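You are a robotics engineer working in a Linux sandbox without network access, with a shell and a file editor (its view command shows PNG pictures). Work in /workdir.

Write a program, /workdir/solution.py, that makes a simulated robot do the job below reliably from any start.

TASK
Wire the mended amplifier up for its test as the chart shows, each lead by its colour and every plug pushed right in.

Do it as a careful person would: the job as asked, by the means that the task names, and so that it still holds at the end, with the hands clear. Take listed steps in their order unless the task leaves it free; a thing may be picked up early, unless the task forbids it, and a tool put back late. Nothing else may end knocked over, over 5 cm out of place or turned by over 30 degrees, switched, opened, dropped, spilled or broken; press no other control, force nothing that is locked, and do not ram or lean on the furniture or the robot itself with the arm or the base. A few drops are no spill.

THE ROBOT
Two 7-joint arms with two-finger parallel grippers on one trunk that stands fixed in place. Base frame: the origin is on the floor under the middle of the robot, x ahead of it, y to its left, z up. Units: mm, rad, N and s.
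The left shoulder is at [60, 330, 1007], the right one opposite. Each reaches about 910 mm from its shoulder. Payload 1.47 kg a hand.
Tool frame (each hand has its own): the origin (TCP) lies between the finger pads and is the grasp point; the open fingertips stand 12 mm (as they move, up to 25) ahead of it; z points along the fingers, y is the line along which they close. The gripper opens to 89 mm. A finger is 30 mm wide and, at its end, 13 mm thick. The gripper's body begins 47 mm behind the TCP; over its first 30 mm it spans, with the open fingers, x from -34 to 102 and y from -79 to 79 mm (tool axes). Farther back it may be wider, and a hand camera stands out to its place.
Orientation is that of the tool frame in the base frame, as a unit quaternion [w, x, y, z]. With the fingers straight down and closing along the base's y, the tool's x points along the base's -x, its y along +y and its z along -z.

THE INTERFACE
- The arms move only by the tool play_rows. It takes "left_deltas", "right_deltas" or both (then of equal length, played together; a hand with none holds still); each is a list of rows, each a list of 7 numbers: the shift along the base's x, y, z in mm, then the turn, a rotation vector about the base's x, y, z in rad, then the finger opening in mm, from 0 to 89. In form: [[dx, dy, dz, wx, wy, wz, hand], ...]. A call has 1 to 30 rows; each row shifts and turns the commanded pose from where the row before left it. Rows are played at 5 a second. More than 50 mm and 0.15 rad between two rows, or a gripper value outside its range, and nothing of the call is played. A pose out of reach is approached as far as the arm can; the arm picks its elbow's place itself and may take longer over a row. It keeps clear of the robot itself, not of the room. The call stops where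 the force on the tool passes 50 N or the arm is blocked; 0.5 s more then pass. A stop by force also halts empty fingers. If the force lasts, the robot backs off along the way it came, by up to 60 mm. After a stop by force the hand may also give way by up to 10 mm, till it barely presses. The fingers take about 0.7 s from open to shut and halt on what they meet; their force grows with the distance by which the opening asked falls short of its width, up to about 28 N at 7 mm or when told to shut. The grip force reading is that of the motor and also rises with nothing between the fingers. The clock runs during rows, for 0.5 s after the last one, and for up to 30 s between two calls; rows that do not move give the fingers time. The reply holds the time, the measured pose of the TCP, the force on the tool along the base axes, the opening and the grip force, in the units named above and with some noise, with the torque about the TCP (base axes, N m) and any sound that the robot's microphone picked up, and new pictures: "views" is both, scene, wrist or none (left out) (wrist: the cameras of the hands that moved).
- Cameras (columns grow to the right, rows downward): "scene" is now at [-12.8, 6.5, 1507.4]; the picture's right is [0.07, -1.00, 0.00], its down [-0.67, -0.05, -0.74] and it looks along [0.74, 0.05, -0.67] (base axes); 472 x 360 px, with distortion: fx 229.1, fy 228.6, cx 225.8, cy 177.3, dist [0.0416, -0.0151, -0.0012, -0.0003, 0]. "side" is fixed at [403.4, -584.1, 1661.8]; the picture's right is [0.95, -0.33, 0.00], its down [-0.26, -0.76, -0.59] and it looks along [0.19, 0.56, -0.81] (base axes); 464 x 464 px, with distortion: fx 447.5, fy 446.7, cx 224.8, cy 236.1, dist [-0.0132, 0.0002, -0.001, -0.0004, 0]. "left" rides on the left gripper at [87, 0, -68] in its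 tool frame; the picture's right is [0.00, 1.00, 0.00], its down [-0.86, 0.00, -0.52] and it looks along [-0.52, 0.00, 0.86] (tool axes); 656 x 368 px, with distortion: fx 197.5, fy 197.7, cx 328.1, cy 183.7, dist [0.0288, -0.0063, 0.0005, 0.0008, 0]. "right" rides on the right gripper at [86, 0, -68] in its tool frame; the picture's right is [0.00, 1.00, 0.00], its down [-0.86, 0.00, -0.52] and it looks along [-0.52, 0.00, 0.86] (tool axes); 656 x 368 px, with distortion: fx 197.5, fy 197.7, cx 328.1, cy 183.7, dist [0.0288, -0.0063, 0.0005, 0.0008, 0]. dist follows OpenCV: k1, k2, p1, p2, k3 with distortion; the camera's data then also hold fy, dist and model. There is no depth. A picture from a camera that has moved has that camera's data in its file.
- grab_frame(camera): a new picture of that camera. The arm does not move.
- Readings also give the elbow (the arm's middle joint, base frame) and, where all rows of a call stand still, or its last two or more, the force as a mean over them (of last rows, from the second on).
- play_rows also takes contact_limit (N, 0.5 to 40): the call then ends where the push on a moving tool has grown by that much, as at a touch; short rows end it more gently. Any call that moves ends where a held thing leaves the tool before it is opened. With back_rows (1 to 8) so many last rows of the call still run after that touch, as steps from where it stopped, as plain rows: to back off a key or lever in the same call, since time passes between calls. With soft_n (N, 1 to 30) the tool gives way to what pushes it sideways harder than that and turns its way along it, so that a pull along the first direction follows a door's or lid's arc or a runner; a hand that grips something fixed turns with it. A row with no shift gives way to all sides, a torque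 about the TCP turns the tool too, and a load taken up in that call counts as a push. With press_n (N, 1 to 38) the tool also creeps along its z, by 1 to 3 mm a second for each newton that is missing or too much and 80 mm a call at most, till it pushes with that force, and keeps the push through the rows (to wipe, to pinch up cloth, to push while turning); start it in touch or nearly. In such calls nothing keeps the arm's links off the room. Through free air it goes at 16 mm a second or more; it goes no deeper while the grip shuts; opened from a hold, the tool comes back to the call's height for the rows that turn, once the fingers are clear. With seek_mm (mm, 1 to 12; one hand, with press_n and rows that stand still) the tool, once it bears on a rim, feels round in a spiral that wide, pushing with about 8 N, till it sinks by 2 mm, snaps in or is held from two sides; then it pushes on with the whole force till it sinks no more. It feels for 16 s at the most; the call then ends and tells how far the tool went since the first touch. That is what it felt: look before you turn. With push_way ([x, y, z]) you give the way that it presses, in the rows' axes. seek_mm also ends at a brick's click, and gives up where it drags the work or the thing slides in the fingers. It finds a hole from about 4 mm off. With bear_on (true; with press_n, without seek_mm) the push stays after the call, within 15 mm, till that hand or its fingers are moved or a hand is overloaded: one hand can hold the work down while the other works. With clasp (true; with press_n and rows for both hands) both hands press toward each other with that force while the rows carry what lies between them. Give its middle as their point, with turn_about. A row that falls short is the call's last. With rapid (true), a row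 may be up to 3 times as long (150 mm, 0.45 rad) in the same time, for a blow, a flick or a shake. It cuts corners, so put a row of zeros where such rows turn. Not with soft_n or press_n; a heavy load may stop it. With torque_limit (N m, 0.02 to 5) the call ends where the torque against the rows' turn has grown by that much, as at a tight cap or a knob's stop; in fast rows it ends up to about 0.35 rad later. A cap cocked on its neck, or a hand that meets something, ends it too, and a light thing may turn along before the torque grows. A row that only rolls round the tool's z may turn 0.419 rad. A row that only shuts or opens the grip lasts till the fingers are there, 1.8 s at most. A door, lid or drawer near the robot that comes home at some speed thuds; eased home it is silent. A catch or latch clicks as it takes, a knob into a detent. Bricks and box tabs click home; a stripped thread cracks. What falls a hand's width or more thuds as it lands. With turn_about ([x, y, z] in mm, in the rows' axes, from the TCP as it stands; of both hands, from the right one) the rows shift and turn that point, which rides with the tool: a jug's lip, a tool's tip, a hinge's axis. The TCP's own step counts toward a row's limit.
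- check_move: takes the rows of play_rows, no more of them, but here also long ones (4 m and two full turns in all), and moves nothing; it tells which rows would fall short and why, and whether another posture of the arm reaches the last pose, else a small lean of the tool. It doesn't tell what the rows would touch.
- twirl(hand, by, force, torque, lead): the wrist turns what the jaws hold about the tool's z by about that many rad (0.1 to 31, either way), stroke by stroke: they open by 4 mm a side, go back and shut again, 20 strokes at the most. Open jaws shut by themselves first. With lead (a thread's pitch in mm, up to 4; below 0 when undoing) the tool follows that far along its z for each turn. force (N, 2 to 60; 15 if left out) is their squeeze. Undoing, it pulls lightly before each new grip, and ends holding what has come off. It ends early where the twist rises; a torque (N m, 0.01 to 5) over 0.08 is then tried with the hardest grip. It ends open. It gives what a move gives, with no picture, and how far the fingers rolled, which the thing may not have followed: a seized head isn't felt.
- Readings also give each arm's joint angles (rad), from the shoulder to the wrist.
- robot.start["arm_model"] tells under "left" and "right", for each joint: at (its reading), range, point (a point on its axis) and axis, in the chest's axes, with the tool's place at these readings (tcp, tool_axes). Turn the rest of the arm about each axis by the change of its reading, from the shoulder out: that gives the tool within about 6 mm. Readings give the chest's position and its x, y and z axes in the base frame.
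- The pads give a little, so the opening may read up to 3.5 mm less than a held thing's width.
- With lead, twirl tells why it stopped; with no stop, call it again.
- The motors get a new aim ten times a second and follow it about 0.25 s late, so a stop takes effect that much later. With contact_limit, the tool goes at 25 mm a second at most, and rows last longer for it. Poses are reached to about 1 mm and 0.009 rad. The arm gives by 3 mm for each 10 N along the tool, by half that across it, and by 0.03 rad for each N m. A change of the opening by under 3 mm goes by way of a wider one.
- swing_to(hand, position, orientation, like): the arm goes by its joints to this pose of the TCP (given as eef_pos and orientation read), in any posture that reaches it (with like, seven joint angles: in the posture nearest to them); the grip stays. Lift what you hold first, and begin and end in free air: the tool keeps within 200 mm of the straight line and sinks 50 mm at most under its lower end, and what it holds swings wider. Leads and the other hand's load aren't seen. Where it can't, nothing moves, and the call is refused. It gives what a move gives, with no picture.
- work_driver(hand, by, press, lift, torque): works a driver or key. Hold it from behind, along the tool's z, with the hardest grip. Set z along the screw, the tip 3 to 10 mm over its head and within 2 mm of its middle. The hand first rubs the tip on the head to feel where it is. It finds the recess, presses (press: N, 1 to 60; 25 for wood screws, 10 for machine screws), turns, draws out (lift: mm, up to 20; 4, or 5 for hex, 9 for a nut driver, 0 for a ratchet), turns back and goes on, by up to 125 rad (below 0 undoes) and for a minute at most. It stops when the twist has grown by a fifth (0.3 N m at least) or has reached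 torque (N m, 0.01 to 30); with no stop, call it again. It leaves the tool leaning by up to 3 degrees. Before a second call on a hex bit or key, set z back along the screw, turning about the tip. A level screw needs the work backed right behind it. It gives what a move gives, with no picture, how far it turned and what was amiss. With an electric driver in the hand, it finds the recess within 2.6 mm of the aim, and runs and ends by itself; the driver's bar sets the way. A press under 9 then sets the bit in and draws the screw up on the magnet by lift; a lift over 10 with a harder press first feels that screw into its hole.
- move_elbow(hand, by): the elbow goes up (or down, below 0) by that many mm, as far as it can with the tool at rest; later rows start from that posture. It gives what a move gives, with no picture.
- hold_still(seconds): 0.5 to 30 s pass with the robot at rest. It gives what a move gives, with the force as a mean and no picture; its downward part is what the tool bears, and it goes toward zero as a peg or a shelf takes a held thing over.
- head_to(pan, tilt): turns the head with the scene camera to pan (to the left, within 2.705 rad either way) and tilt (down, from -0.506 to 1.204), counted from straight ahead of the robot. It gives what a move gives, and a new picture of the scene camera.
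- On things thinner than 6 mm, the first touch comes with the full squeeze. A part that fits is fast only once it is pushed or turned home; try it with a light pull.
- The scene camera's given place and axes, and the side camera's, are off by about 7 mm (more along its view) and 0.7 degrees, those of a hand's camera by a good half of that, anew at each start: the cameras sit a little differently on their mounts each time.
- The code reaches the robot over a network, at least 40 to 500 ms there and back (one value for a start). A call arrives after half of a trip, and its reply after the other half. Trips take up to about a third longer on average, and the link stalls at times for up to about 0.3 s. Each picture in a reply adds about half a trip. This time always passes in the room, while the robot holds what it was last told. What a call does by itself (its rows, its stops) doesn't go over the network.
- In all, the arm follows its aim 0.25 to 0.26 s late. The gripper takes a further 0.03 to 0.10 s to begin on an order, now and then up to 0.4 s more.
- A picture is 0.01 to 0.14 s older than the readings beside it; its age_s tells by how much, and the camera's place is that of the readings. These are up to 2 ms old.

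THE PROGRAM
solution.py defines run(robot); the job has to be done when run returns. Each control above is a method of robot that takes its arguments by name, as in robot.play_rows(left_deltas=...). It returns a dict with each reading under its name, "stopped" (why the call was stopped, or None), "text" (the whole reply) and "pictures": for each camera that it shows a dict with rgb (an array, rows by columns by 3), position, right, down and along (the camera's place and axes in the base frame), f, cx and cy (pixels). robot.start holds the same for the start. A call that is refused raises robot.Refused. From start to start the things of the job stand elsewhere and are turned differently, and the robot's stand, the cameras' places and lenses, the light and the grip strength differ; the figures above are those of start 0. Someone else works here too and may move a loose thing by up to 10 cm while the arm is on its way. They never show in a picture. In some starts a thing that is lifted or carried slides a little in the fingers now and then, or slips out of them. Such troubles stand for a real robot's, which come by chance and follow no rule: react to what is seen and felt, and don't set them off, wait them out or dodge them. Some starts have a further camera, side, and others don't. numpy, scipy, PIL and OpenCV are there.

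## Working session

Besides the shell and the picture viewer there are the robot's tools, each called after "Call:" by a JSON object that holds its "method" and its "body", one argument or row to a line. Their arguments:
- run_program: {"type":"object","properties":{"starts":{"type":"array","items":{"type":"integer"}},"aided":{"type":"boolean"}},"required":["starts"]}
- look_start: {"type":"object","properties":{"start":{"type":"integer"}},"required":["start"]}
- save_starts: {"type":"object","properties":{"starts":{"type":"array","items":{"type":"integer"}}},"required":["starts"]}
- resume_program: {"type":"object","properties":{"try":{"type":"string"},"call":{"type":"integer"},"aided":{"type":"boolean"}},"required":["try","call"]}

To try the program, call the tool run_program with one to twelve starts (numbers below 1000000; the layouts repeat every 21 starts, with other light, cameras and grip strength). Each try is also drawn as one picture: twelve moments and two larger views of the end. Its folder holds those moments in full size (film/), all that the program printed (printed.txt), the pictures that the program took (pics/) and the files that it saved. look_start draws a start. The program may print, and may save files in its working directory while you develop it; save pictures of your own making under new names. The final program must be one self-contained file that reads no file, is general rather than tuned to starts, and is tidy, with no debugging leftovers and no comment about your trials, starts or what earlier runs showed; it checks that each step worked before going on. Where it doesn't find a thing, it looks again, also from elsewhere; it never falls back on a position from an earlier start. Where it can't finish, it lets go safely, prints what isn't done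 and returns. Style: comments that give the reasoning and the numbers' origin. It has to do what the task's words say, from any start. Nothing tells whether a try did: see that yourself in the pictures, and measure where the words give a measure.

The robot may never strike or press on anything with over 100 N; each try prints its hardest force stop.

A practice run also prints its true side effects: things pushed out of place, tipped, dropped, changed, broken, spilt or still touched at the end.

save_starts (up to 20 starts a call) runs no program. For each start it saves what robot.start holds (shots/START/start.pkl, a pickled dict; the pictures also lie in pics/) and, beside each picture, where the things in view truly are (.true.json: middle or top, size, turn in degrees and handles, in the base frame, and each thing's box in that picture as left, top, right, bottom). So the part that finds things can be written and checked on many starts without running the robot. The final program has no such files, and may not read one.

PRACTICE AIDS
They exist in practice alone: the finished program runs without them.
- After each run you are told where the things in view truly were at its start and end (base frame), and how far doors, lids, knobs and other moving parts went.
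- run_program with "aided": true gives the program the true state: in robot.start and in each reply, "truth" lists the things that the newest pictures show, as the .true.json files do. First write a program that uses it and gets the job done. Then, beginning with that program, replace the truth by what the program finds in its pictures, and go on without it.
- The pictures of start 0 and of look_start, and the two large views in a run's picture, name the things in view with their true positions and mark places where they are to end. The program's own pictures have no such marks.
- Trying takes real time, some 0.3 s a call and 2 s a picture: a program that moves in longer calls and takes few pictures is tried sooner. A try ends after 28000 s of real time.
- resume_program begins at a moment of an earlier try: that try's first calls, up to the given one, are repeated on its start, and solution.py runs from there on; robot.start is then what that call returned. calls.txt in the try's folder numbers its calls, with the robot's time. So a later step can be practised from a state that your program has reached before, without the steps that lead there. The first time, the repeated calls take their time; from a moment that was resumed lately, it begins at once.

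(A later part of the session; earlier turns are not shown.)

View /workdir/v/m0.png

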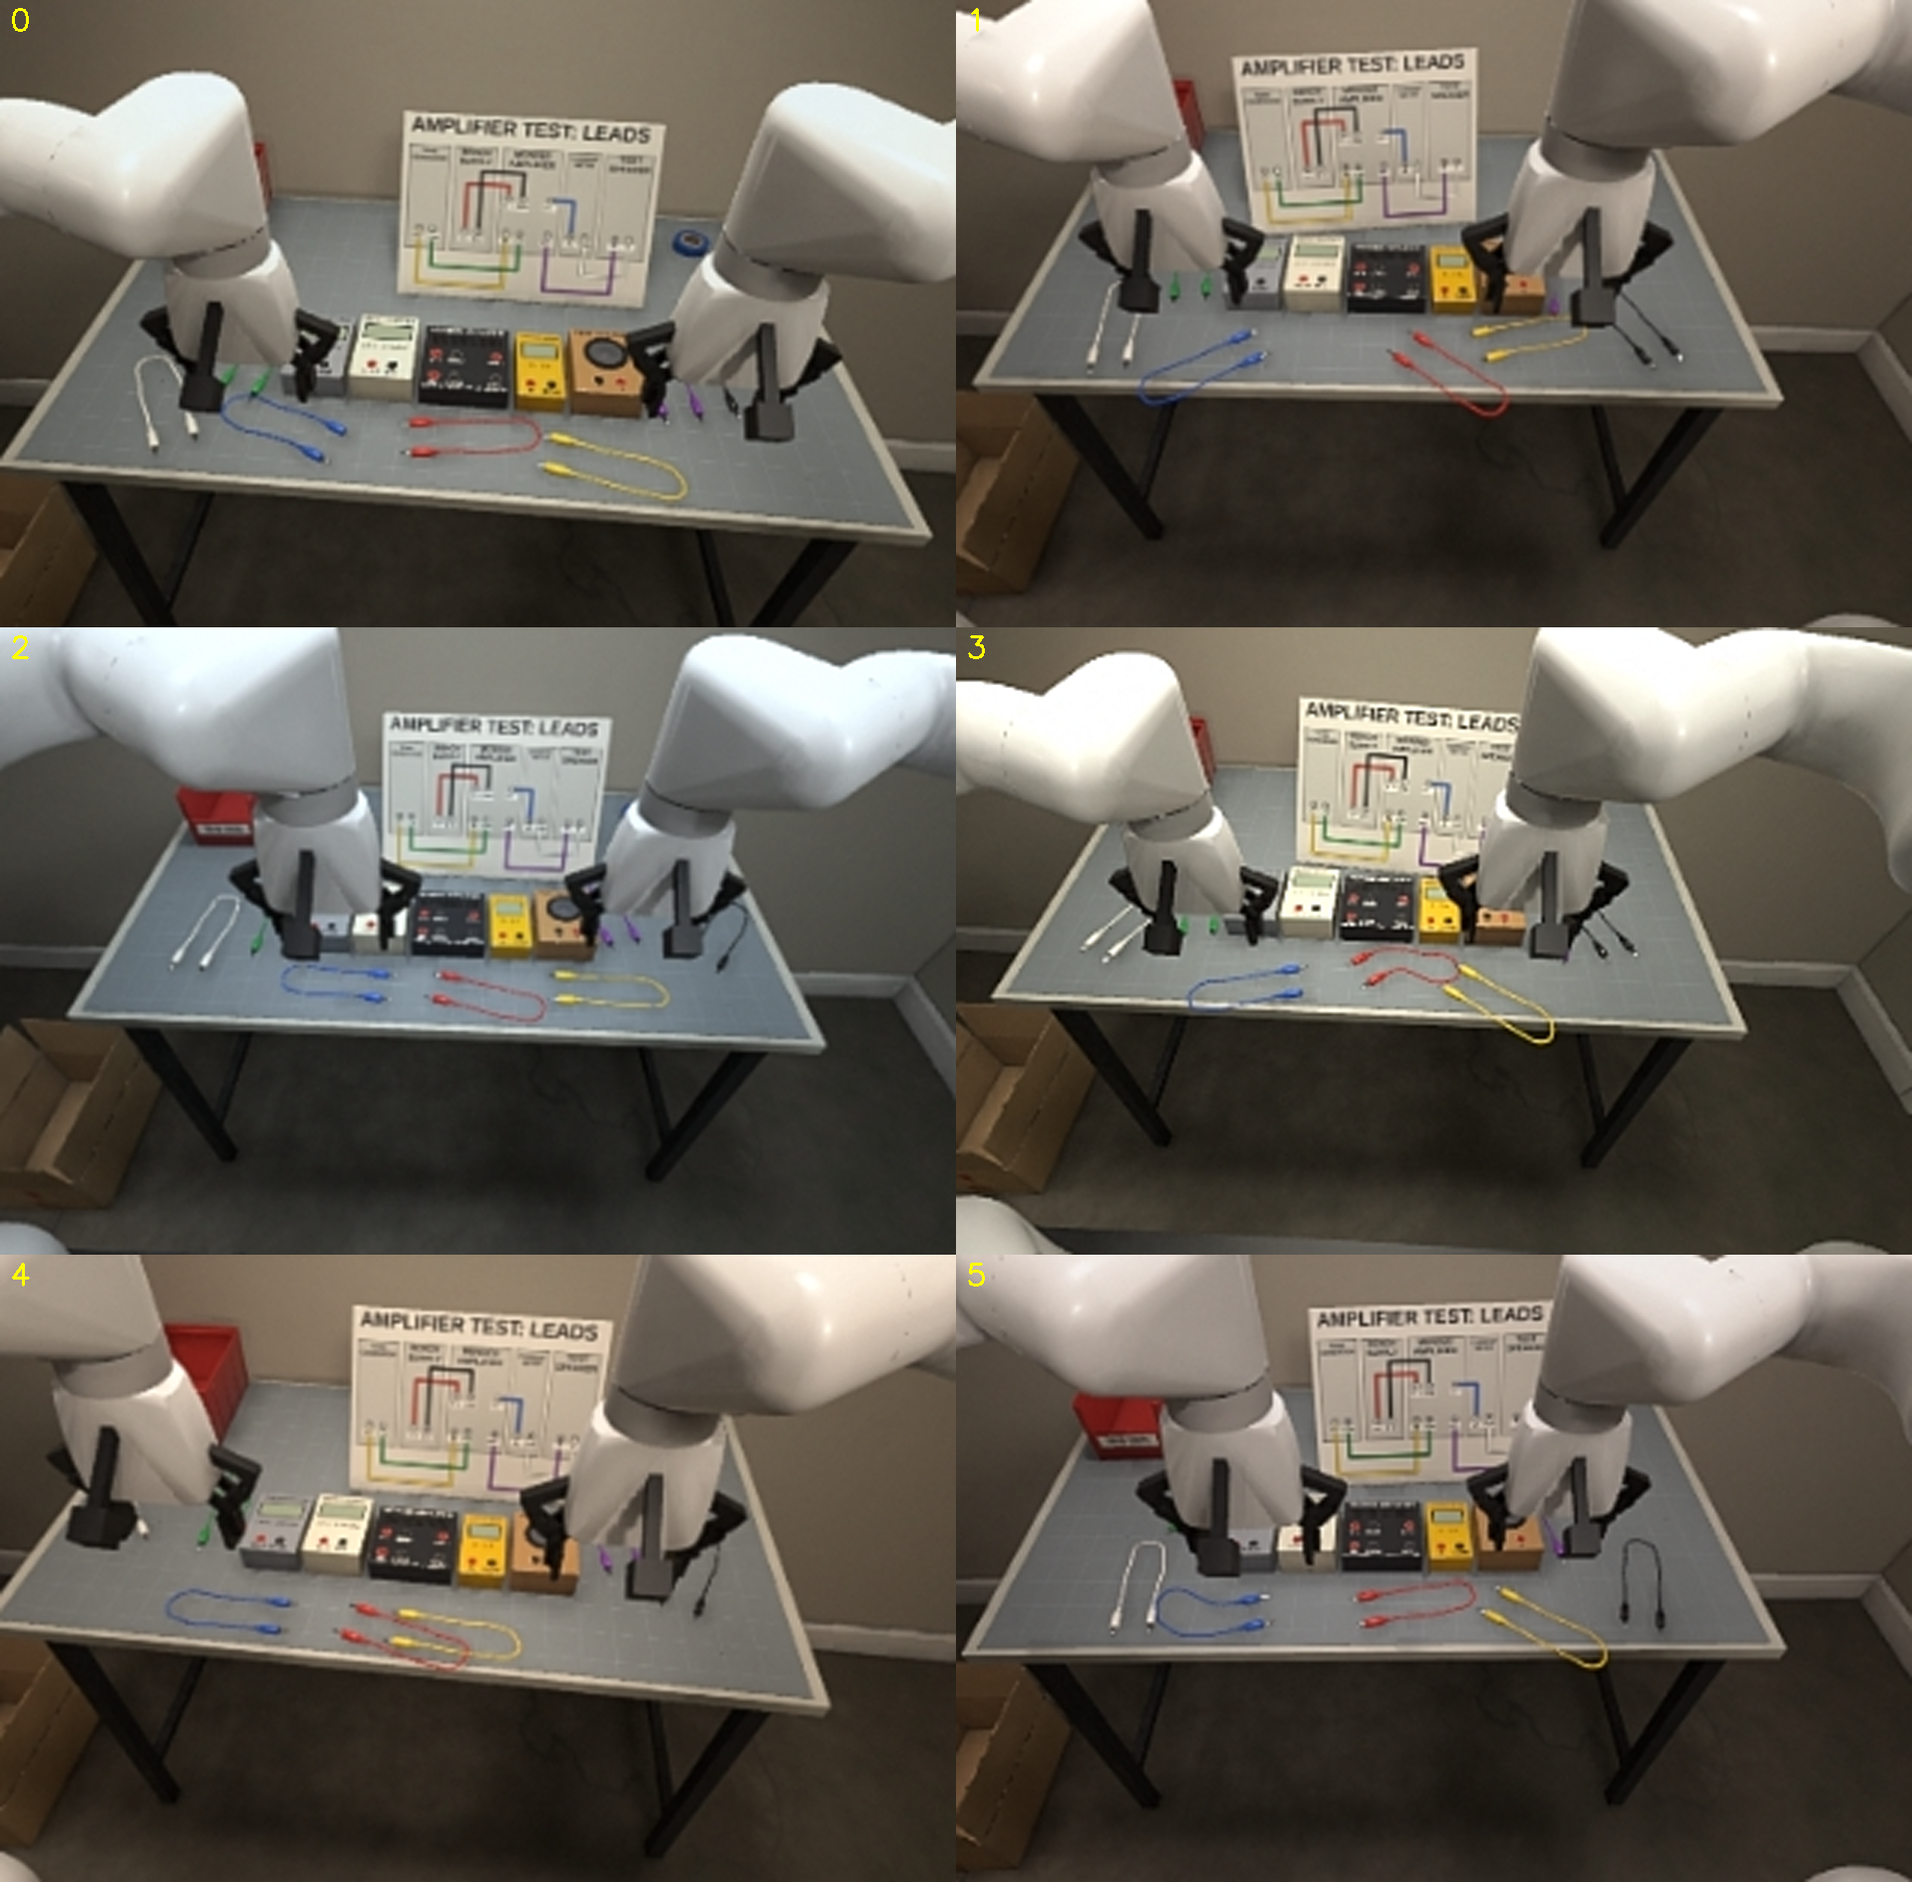

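View /workdir/v/m1.png

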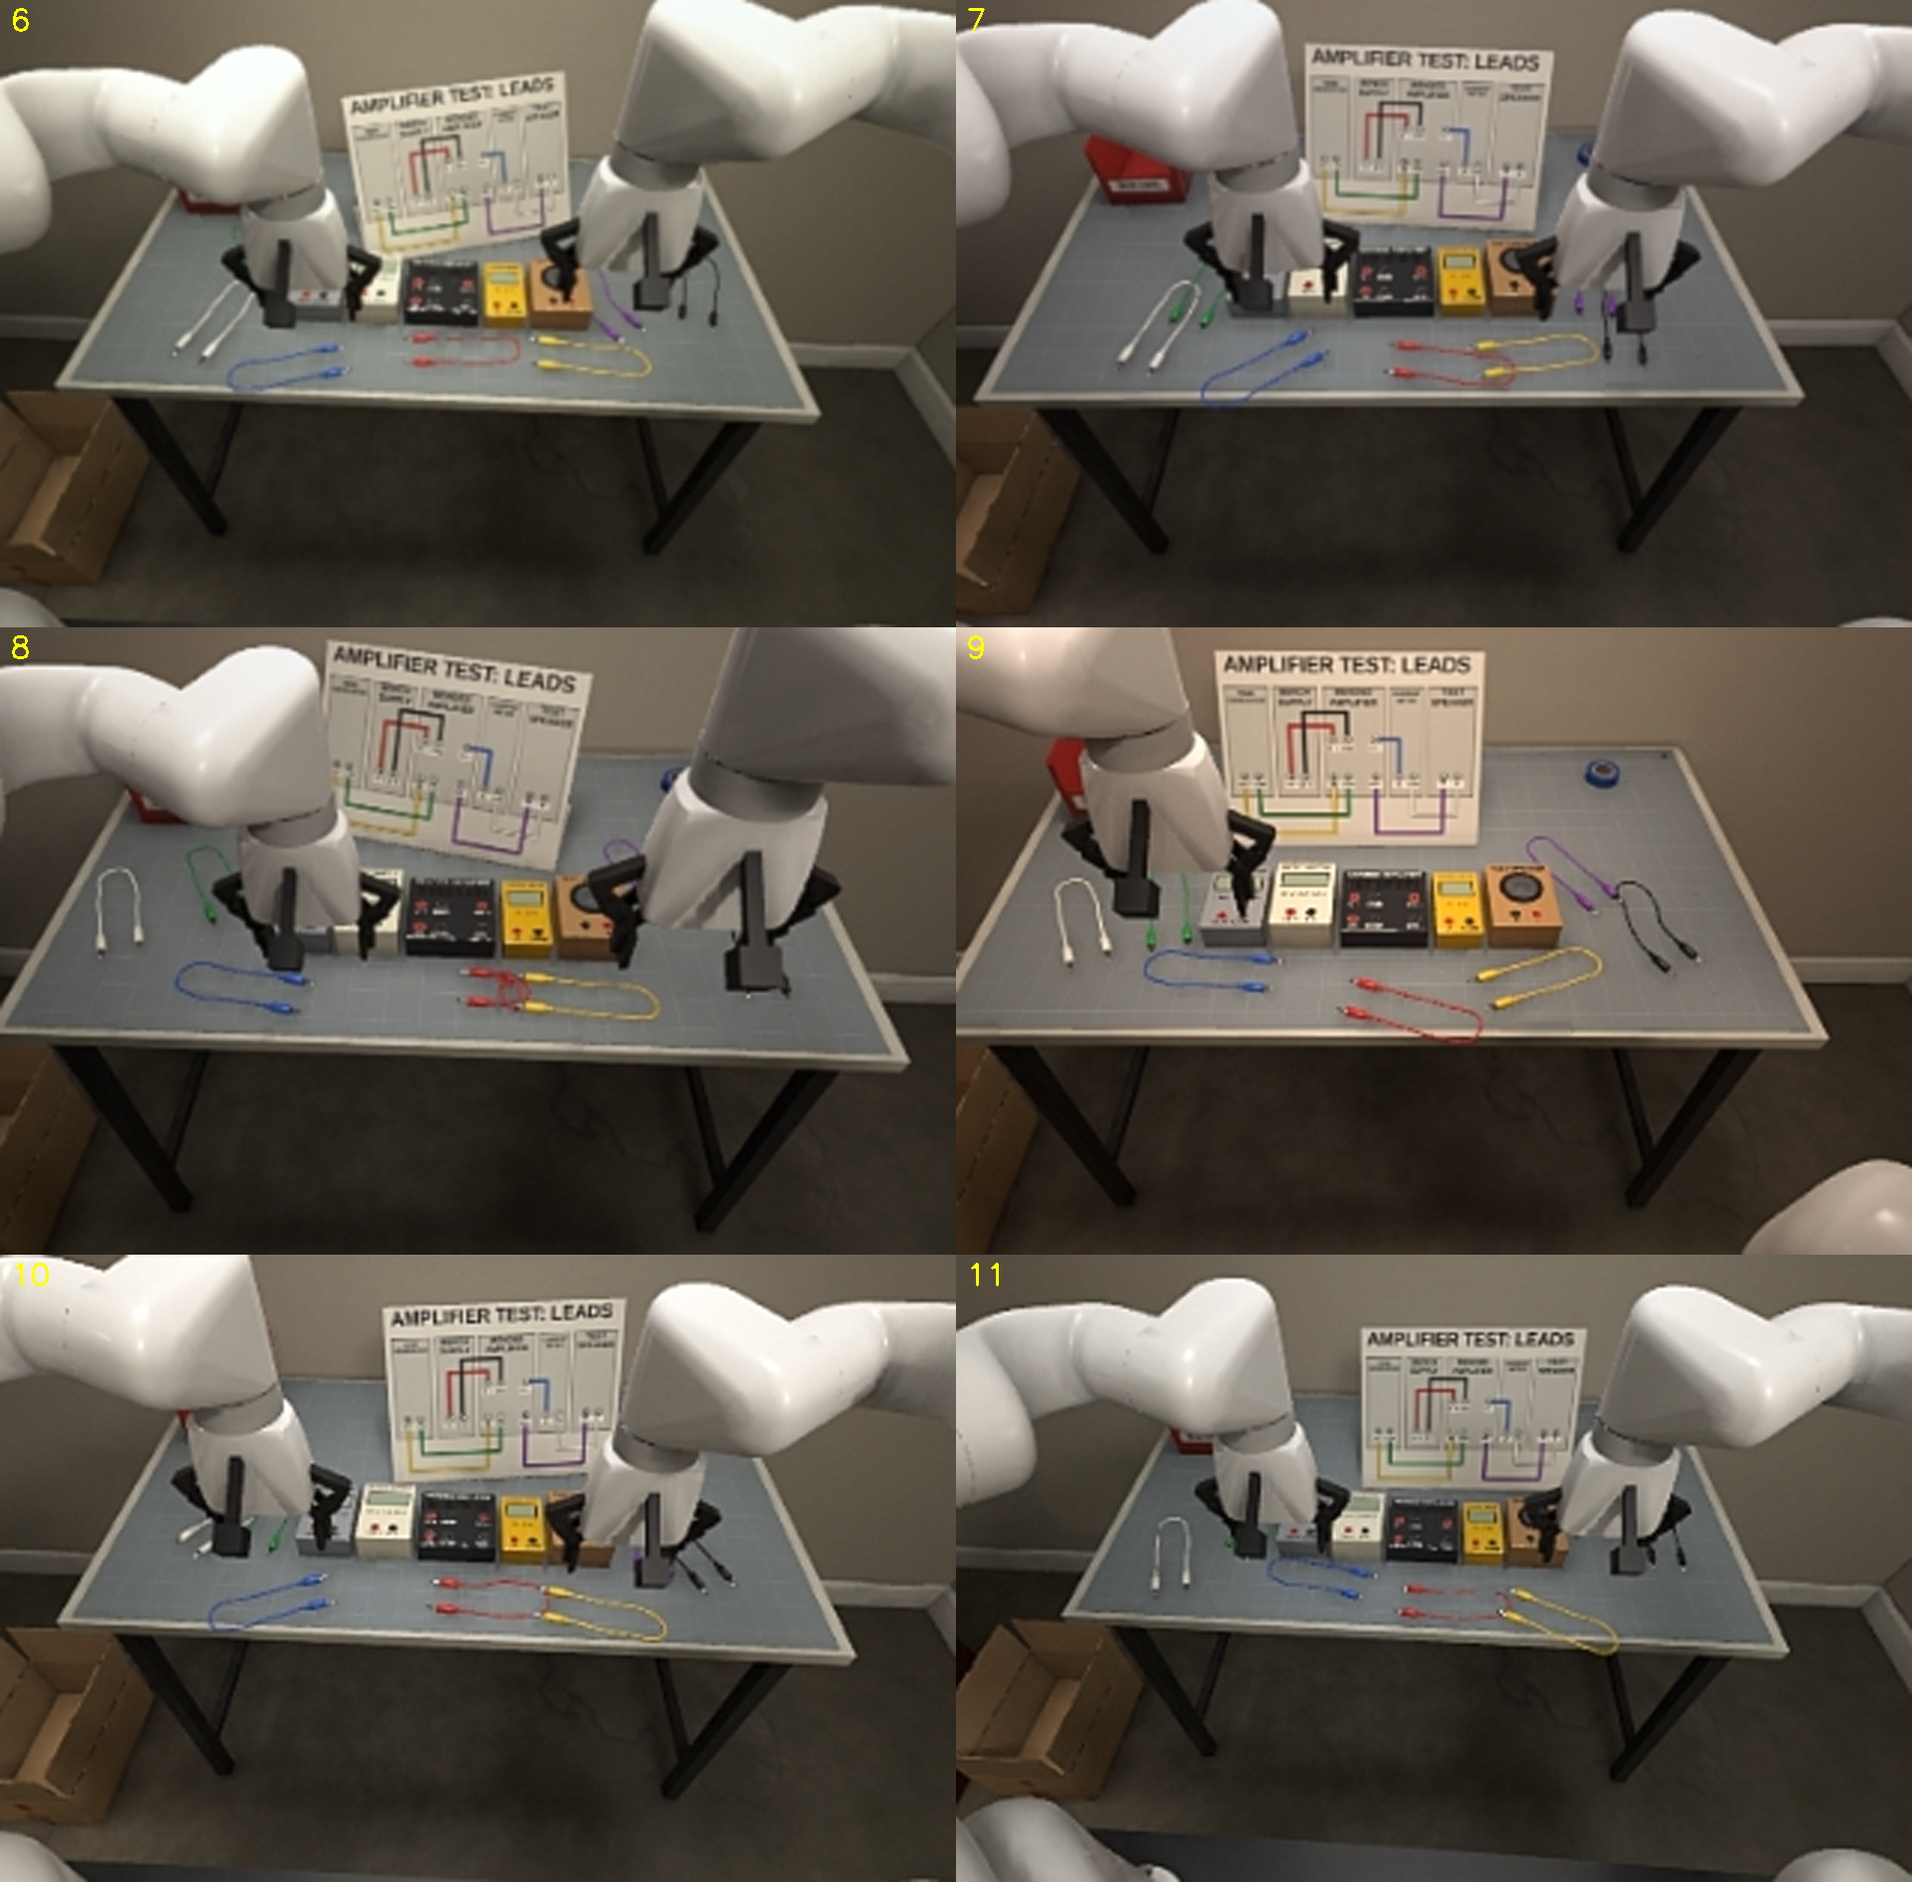

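View /workdir/v/m2.png

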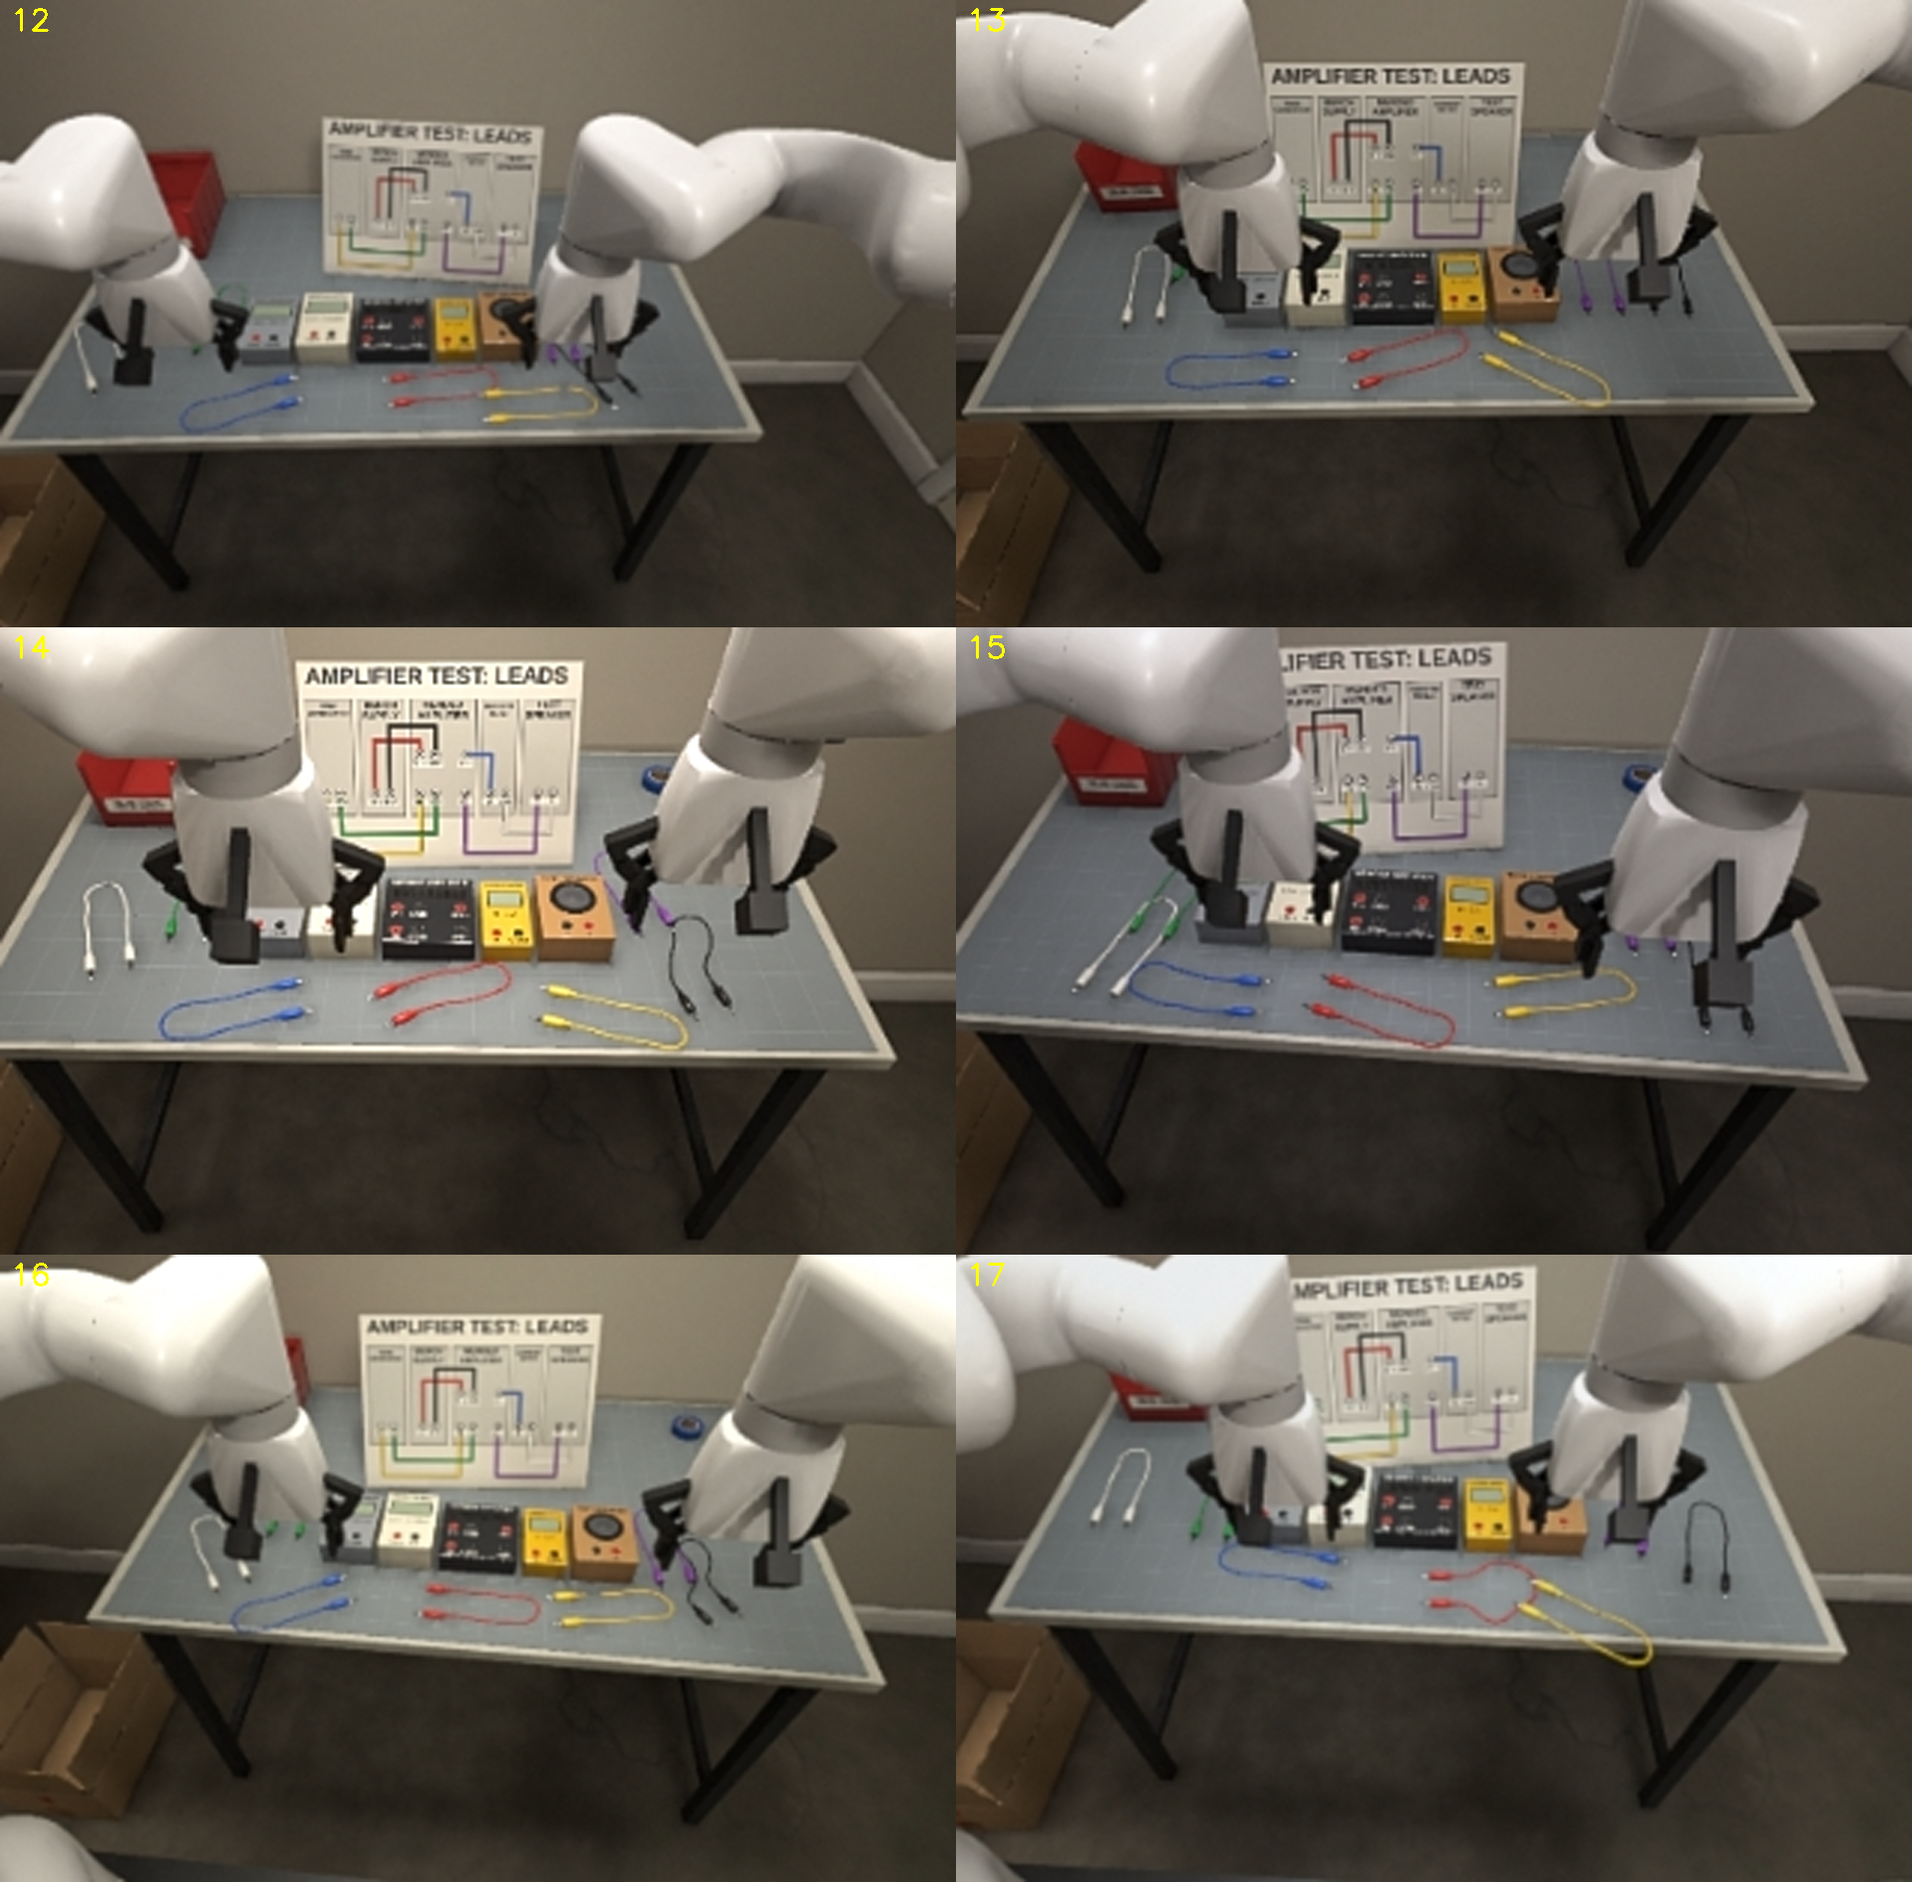

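```bash
cd /workdir; cat > dev.py <<'E'
import numpy as np, pickle, time
from scipy.spatial.transform import Rotation as Rot
def q2R(q): return Rot.from_quat([q[1],q[2],q[3],q[0]]).as_matrix()
def R2q(R):
    q=Rot.from_matrix(R).as_quat(); return [float(q[3]),float(q[0]),float(q[1]),float(q[2])]
def rot(v): return Rot.from_rotvec(v).as_matrix()
DOWN=np.diag([-1.,1,-1])
def tool(yaw=0,tilt=0):
    "yaw about base z; tilt>0 points fingers forward (camera goes low)"
    return rot([0,0,np.radians(yaw)])@rot([0,-np.radians(tilt),0])@DOWN
class Dev:
    def __init__(s,robot):
        s.r=robot; s.st=robot.start; s.log=[]; s.g={h:robot.start[h+'_grip_width'] for h in('left','right')}
        for h in s.g:
            if robot.start[h+'_grasp_force']>5: s.g[h]=0
    def pose(s,h): return np.array(s.st[h+'_eef_pos']),q2R(s.st[h+'_orientation'])
    def rec(s,o,tag=''):
        s.st=o; s.log.append((tag,o)); return o
    def move(s,h,p=None,R=None,g=None,v=40,w=0.13,views=None,pad=0,**k):
        p0,R0=s.pose(h)
        p=p0 if p is None else np.array(p,float); R=R0 if R is None else R
        if g is not None: s.g[h]=g
        dw=Rot.from_matrix(R@R0.T).as_rotvec(); d=p-p0
        n=int(max(1,np.ceil(np.linalg.norm(d)/v),np.ceil(np.linalg.norm(dw)/w)))
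        rows=[[*map(float,d/n),*map(float,dw/n),float(min(89,s.g[h]))]]*n+[[0,0,0,0,0,0,float(min(89,s.g[h]))]]*pad
        while rows:
            kk=dict(k)
            if views and len(rows)<=30: kk['views']=views
            t=time.time()
            o=s.rec(s.r.play_rows(**{h+'_deltas':rows[:30]},**kk)); rows=rows[30:]
            pp,RR=s.pose(h)
            print(f"{h} t={o['time_s']} real={time.time()-t:.1f} p={pp} err={np.round(pp-p,1)} aerr={np.linalg.norm(Rot.from_matrix(R@RR.T).as_rotvec()):.3f} F={o[h+'_force']} T={o[h+'_wrist_torque']} w={o[h+'_grip_width']} gf={o[h+'_grasp_force']} stop={o['stopped']} q={o[h+'_joint angles']}")
            extra=[l for l in o['text'].split('\n') if not l.startswith(('left_','right_','time_s','chest','head pan'))]
            if extra: print('   >>',extra)
            if o['stopped']: break
        return o
    def pic(s,cam,tag=''):
        t=time.time(); o=s.r.grab_frame(camera=cam); s.log.append((tag,o)); print('pic',cam,tag,round(time.time()-t,1))
        if 'left_eef_pos' in o: s.st=o
        return o['pictures'][cam]
    def save(s): pickle.dump(s.log,open('log.pkl','wb'))
E
cat > mk.sh <<'E'
#!/bin/bash
cat "$@" > /workdir/solution.py
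E
chmod +x mk.sh
cat > e1.py <<'E'
def run(robot):
    import os; print(os.getcwd(), os.listdir('.'), os.path.exists('/workdir/dev.py'))
    d=Dev(robot)
    d.move('right',[450,-400,1040])
    d.move('left',[620,170,900],tool(0,0)); o=d.r.grab_frame(camera='left'); print(o.keys()); print(o['text']); d.log.append(('a',o))
    d.move('left',[650,30,870],tool(0,0)); d.pic('left','b')
    d.move('left',[650,-70,870],tool(0,0)); d.pic('left','c')
    d.move('left',[780,0,920],tool(0,30)); d.pic('left','chart')
    d.move('left',[600,60,900],tool(0,0))
    d.move('left',[580,60,800],tool(0,0)); d.pic('left','plug')
    d.move('left',[500,60,950],tool(0,0))
    d.move('left',[500,60,950],tool(-90,30))
    d.move('right',[500,-80,1000],tool(0,0),g=11); d.pic('left','fing1')
    d.move('right',[500,-80,1000],tool(-90,0),g=11); d.pic('left','fing2')
    d.move('right',g=40,pad=3); d.pic('left','fing3')
    d.pic('scene')
    d.save()
E
./mk.sh dev.py e1.py
```

```text
(no output)
```

Call:
{"method": "run_program", "body": {
  "starts": [0],
  "aided": true
}}

```text
start 0: the program ran to its end; ended at 29 s after 21 calls; force stops 0; side effects: none; picture: runs/002_start0/film.png
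truly, at the start (base frame, mm): red test lead middle [598.0, -33.0, 745.0]; red plug middle [608.0, 77.0, 748.0], turned -172.0 degrees; red plug middle [557.0, 70.0, 748.0], turned -172.0 degrees; black test lead middle [790.0, -398.0, 745.0]; black plug middle [681.0, -382.0, 748.0], turned -85.0 degrees; black plug middle [685.0, -434.0, 748.0], turned -85.0 degrees; yellow test lead middle [552.0, -221.0, 745.0]; yellow plug middle [599.0, -121.0, 748.0], turned 168.0 degrees; yellow plug middle [548.0, -110.0, 748.0], turned 168.0 degrees; green test lead middle [759.0, 319.0, 745.0]; green plug middle [659.0, 366.0, 748.0], turned -102.0 degrees; green plug middle [648.0, 315.0, 748.0], turned -102.0 degrees; blue test lead middle [602.0, 289.0, 745.0]; blue plug middle [539.0, 201.0, 748.0], turned -26.0 degrees; blue plug middle [586.0, 178.0, 748.0], turned -26.0 degrees; white test lead middle [646.0, 458.0, 745.0]
truly, at the end (base frame, mm): red test lead middle [598.0, -33.0, 745.0]; red plug middle [608.0, 77.0, 748.0], turned -172.0 degrees; red plug middle [557.0, 70.0, 748.0], turned -172.0 degrees; black test lead middle [790.0, -398.0, 745.0]; black plug middle [681.0, -382.0, 748.0], turned -85.0 degrees; black plug middle [685.0, -434.0, 748.0], turned -85.0 degrees; yellow test lead middle [552.0, -221.0, 745.0]; yellow plug middle [599.0, -121.0, 748.0], turned 168.0 degrees; yellow plug middle [548.0, -110.0, 748.0], turned 168.0 degrees; green test lead middle [759.0, 319.0, 745.0]; green plug middle [659.0, 366.0, 748.0], turned -102.0 degrees; green plug middle [648.0, 315.0, 748.0], turned -102.0 degrees; blue test lead middle [602.0, 289.0, 745.0]; blue plug middle [539.0, 201.0, 748.0], turned -26.0 degrees; blue plug middle [586.0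, 178.0, 748.0], turned -26.0 degrees; white test lead middle [646.0, 458.0, 745.0]
["left joints allow a turn about the tool's z of: [0.524, -5.76]"]
pic left c 1.2
left t=11.0 real=2.0 p=[7.818e+02 9.000e-01 9.215e+02] err=[1.8 0.9 1.5] aerr=0.002 F=[0.3, -0.7, -0.4] T=[0.02, 0.0, -0.02] w=88.9 gf=0.1 stop=None q=[0.672, 0.951, -0.368, 0.981, 0.068, 0.775, -2.655]
   >> ["left joints allow a turn about the tool's z of: [0.524, -5.934]"]
pic left chart 1.2
left t=12.9 real=1.4 p=[597.6  57.7 900.9] err=[-2.4 -2.3  0.9] aerr=0.003 F=[0.3, 0.3, 0.1] T=[-0.03, -0.01, 0.01] w=88.9 gf=0.1 stop=None q=[0.724, 0.524, -0.325, 1.552, 0.18, 1.096, -2.784]
   >> ["left joints allow a turn about the tool's z of: [0.349, -6.283]"]
left t=14.2 real=1.7 p=[577.7  62.5 800.3] err=[-2.3  2.5  0.3] aerr=0.005 F=[-0.5, -0.4, -0.3] T=[-0.05, -0.01, -0.01] w=88.9 gf=0.1 stop=None q=[0.709, 0.597, -0.269, 1.737, 0.202, 0.84, -2.796]
   >> ["left joints allow a turn about the tool's z of: [0.873, -6.283]"]
pic left plug 1.3
left t=16.2 real=1.5 p=[501.5  59.1 948.6] err=[ 1.5 -0.9 -1.4] aerr=0.007 F=[-0.9, 0.0, 0.1] T=[-0.03, 0.0, 0.0] w=88.9 gf=0.0 stop=None q=[0.846, 0.183, -0.314, 1.88, 0.059, 1.087, -2.628]
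   >> ["left joints allow a turn about the tool's z of: [0.349, -6.283]"]
left t=20.9 real=3.7 p=[501.6  60.5 948.6] err=[ 1.6  0.5 -1.4] aerr=0.349 F=[0.8, -0.1, 0.4] T=[0.01, 0.01, 0.0] w=88.9 gf=0.0 stop=None q=[-0.703, 1.833, 2.087, 2.061, -1.527, 1.719, -3.065]
   >> ['left hand out of reach, approached as far as the arm can: row 11 (row 11: joint 7 at its end (1 is at the shoulder); short by 1.0 mm and 0.105 rad)', "left joints allow a turn about the tool's z of: [0.0, -6.109]"]
right t=23.3 real=2.6 p=[ 500.   -78.2 1002. ] err=[0.  1.8 2. ] aerr=0.007 F=[0.0, 0.1, -0.4] T=[0.04, 0.01, 0.02] w=10.9 gf=0.1 stop=None q=[2.505, -0.326, -1.829, 1.801, -0.33, 1.274, -2.375]
   >> ["right joints allow a turn about the tool's z of: [5.585, -1.047]"]
pic left fing1 1.3
right t=26.7 real=2.7 p=[499.6 -78.4 998.2] err=[-0.4  1.6 -1.8] aerr=0.005 F=[-0.5, -0.4, -0.1] T=[0.02, 0.01, -0.04] w=10.9 gf=0.0 stop=None q=[2.67, -0.204, -2.065, 1.822, -0.195, 1.229, -0.909]
   >> ["right joints allow a turn about the tool's z of: [4.014, -2.618]"]
pic left fing2 1.7
right t=28.7 real=1.3 p=[499.6 -79.  999.1] err=[ 0.  -0.6  0.9] aerr=0.001 F=[-0.6, -0.3, -0.4] T=[-0.01, 0.0, 0.0] w=39.2 gf=0.0 stop=None q=[2.669, -0.204, -2.065, 1.82, -0.194, 1.23, -0.913]
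   >> ["right joints allow a turn about the tool's z of: [4.014, -2.618]"]
pic left fing3 1.4
pic scene  1.1
```

```bash
cd /workdir; ls -R runs/002_start0; head -c 3500 runs/002_start0/printed.txt; cat runs/002_start0/calls.txt | head -30
```

```text
runs/002_start0:
calls.txt
film
film.png
log.pkl
pics
printed.txt
solution.py

runs/002_start0/film:
00_0s.png
01_7s.png
02_7s.png
03_13s.png
04_13s.png
05_21s.png
06_21s.png
07_27s.png
08_27s.png
09_29s.png
10_29s.png
11_29s.png

runs/002_start0/pics:
000_left.json
000_left.png
000_right.json
000_right.png
000_scene.json
000_scene.png
000_side.json
000_side.png
003_left.json
003_left.png
006_left.json
006_left.png
008_left.json
008_left.png
010_left.json
010_left.png
014_left.json
014_left.png
019_left.json
019_left.png
022_left.json
022_left.png
024_left.json
024_left.png
025_scene.json
025_scene.png
/workdir/runs/002_start0 ['.link', 'solution.py', 'printed.txt', 'pics'] True
right t=1.6 real=1.6 p=[ 450.5 -401.6 1039. ] err=[ 0.5 -1.6 -1. ] aerr=0.005 F=[-0.6, 0.5, 0.2] T=[0.0, 0.02, 0.0] w=88.6 gf=0.0 stop=None q=[1.222, -0.742, -1.033, 2.077, -0.618, 1.515, -2.772]
   >> ["right joints allow a turn about the tool's z of: [6.283, -0.698]"]
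left t=4.4 real=2.3 p=[617.7 169.5 899.8] err=[-2.3 -0.5 -0.2] aerr=0.002 F=[0.5, -0.2, 1.0] T=[0.01, 0.01, -0.04] w=88.9 gf=0.2 stop=None q=[0.552, 0.449, -0.325, 1.667, 0.159, 1.052, -2.965]
   >> ["left joints allow a turn about the tool's z of: [0.175, -6.283]"]
dict_keys(['stopped', 'text', 'taken', 'truth', 'pictures'])
taken
left t=6.8 real=1.6 p=[651.4  30.5 869.3] err=[ 1.4  0.5 -0.7] aerr=0.000 F=[0.0, -1.0, 0.4] T=[0.0, 0.01, 0.01] w=88.9 gf=0.1 stop=None q=[0.63, 0.785, -0.255, 1.206, 0.194, 1.175, -2.77]
   >> ["left joints allow a turn about the tool's z of: [0.349, -6.109]"]
pic left b 1.7
left t=8.3 real=1.1 p=[651.  -69.8 870.6] err=[1.  0.2 0.6] aerr=0.003 F=[0.0, -0.6, 0.8] T=[0.02, -0.03, -0.01] w=88.9 gf=0.1 stop=None q=[0.651, 1.138, -0.194, 0.565, 0.176, 1.447, -2.59]
   >> ["left joints allow a turn about the tool's z of: [0.524, -5.76]"]
pic left c 1.2
left t=11.0 real=2.0 p=[7.818e+02 9.000e-01 9.215e+02] err=[1.8 0.9 1.5] aerr=0.002 F=[0.3, -0.7, -0.4] T=[0.02, 0.0, -0.02] w=88.9 gf=0.1 stop=None q=[0.672, 0.951, -0.368, 0.981, 0.068, 0.775, -2.655]
   >> ["left joints allow a turn about the tool's z of: [0.524, -5.934]"]
pic left chart 1.2
left t=12.9 real=1.4 p=[597.6  57.7 900.9] err=[-2.4 -2.3  0.9] aerr=0.003 F=[0.3, 0.3, 0.1] T=[-0.03, -0.01, 0.01] w=88.9 gf=0.1 stop=None q=[0.724, 0.524, -0.325, 1.552, 0.18, 1.096, -2.784]
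   >> ["left joints allow a turn about the tool's z of: [0.349, -6.283]"]
left t=14.2 real=1.7 p=[577.7  62.5 800.3] err=[-2.3  2.5  0.3] aerr=0.005 F=[-0.5, -0.4, -0.3] T=[-0.05, -0.01, -0.01] w=88.9 gf=0.1 stop=None q=[0.709, 0.597, -0.269, 1.737, 0.202, 0.84, -2.796]
   >> ["left joints allow a turn about the tool's z of: [0.873, -6.283]"]
pic left plug 1.3
left t=16.2 real=1.5 p=[501.5  59.1 948.6] err=[ 1.5 -0.9 -1.4] aerr=0.007 F=[-0.9, 0.0, 0.1] T=[-0.03, 0.0, 0.0] w=88.9 gf=0.0 stop=None q=[0.846, 0.183, -0.314, 1.88, 0.059, 1.087, -2.628]
   >> ["left joints allow a turn about the tool's z of: [0.349, -6.283]"]
left t=20.9 real=3.7 p=[501.6  60.5 948.6] err=[ 1.6  0.5 -1.4] aerr=0.349 F=[0.8, -0.1, 0.4] T=[0.01, 0.01, 0.0] w=88.9 gf=0.0 stop=None q=[-0.703, 1.833, 2.087, 2.061, -1.527, 1.719, -3.065]
   >> ['left hand out of reach, approached as far as the arm can: row 11 (row 11: joint 7 at its end (1 is at the shoulder); short by 1.0 mm and 0.105 rad)', "left joints allow a turn about the tool's z of: [0.0, -6.109]"]
right t=23.3 real=2.6 p=[ 500.   -78.2 1002. ] err=[0.  1.8 2. ] aerr=0.007 F=[0.0, 0.1, -0.4] T=[0.04, 0.01, 0.02] w=10.9 gf=0.1 stop=None q=[2.505, -0.326, -1.829, 1.801, -0.33, 1.274, -2.375]
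   >> ["right joints allow a turn about the tool's z of: [5.585, -1.047]"]
pic left fing1 1.3
right t=26.7 real=2.7 p=[499.6 -78.4 998.2] err=[-0.4  1.6 -1.8] aerr=0.005 F=[-0.5, -0.4, -0.1] T=[0.02, 0.01, -0.04] w=10.9 gf=0.0 stop=None q=[2.67, -0.204, -2.065, 1.822, -0.195, 1.229, -0.909]
   >> ["right joints allow a turn about the tool's z of: [4.014, -2.618]"]
pic left fing2 1.7
right t=28.7 real=1.3 p=[499.6 -79.  999.1] err=[ 0.  -0.6  0.9] aerr=0.001 F=[-0.6, -0.3, -0.4] T=[-0.01, 0.0, 0.0] w=39.2 gf=0.0 stop=None q=[2.61 1.6 s play_rows
2 4.4 s play_rows
3 4.5 s grab_frame
4 6.8 s play_rows
5 6.9 s grab_frame
6 8.3 s play_rows
7 8.4 s grab_frame
8 11.0 s play_rows
9 11.2 s grab_frame
10 12.9 s play_rows
11 14.2 s play_rows
12 14.3 s grab_frame
13 16.2 s play_rows
14 20.9 s play_rows
15 23.3 s play_rows
16 23.4 s grab_frame
17 26.7 s play_rows
18 26.8 s grab_frame
19 28.7 s play_rows
20 28.9 s grab_frame
21 29.1 s grab_frame
```

```bash
cd /workdir; cat > show.py <<'E'
import sys,cv2,numpy as np
# usage: show.py out scale cols file[:x0,y0,x1,y1] ...
out,sc,cols=sys.argv[1],float(sys.argv[2]),int(sys.argv[3]); ims=[]
for a in sys.argv[4:]:
    f,*c=a.split(':'); im=cv2.imread(f)
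    if c:
        x0,y0,x1,y1=map(int,c[0].split(',')); im=im[y0:y1,x0:x1]
    im=cv2.resize(im,None,fx=sc,fy=sc,interpolation=cv2.INTER_CUBIC); cv2.putText(im,f.split('/')[-1],(5,18),0,0.6,(0,255,255),1); ims.append(im)
H=max(i.shape[0] for i in ims);W=max(i.shape[1] for i in ims)
ims=[cv2.copyMakeBorder(i,0,H-i.shape[0],0,W-i.shape[1],0) for i in ims]
while len(ims)%cols: ims.append(np.zeros_like(ims[0]))
cv2.imwrite('/workdir/v/'+out+'.png',np.vstack([np.hstack(ims[i:i+cols]) for i in range(0,len(ims),cols)]))
E
P=runs/002_start0/pics; python3 show.py a 1.5 2 $P/003_left.png $P/006_left.png $P/008_left.png $P/010_left.png; python3 show.py b 1.5 2 $P/014_left.png $P/019_left.png $P/022_left.png $P/024_left.png
```

```text
(no output)
```

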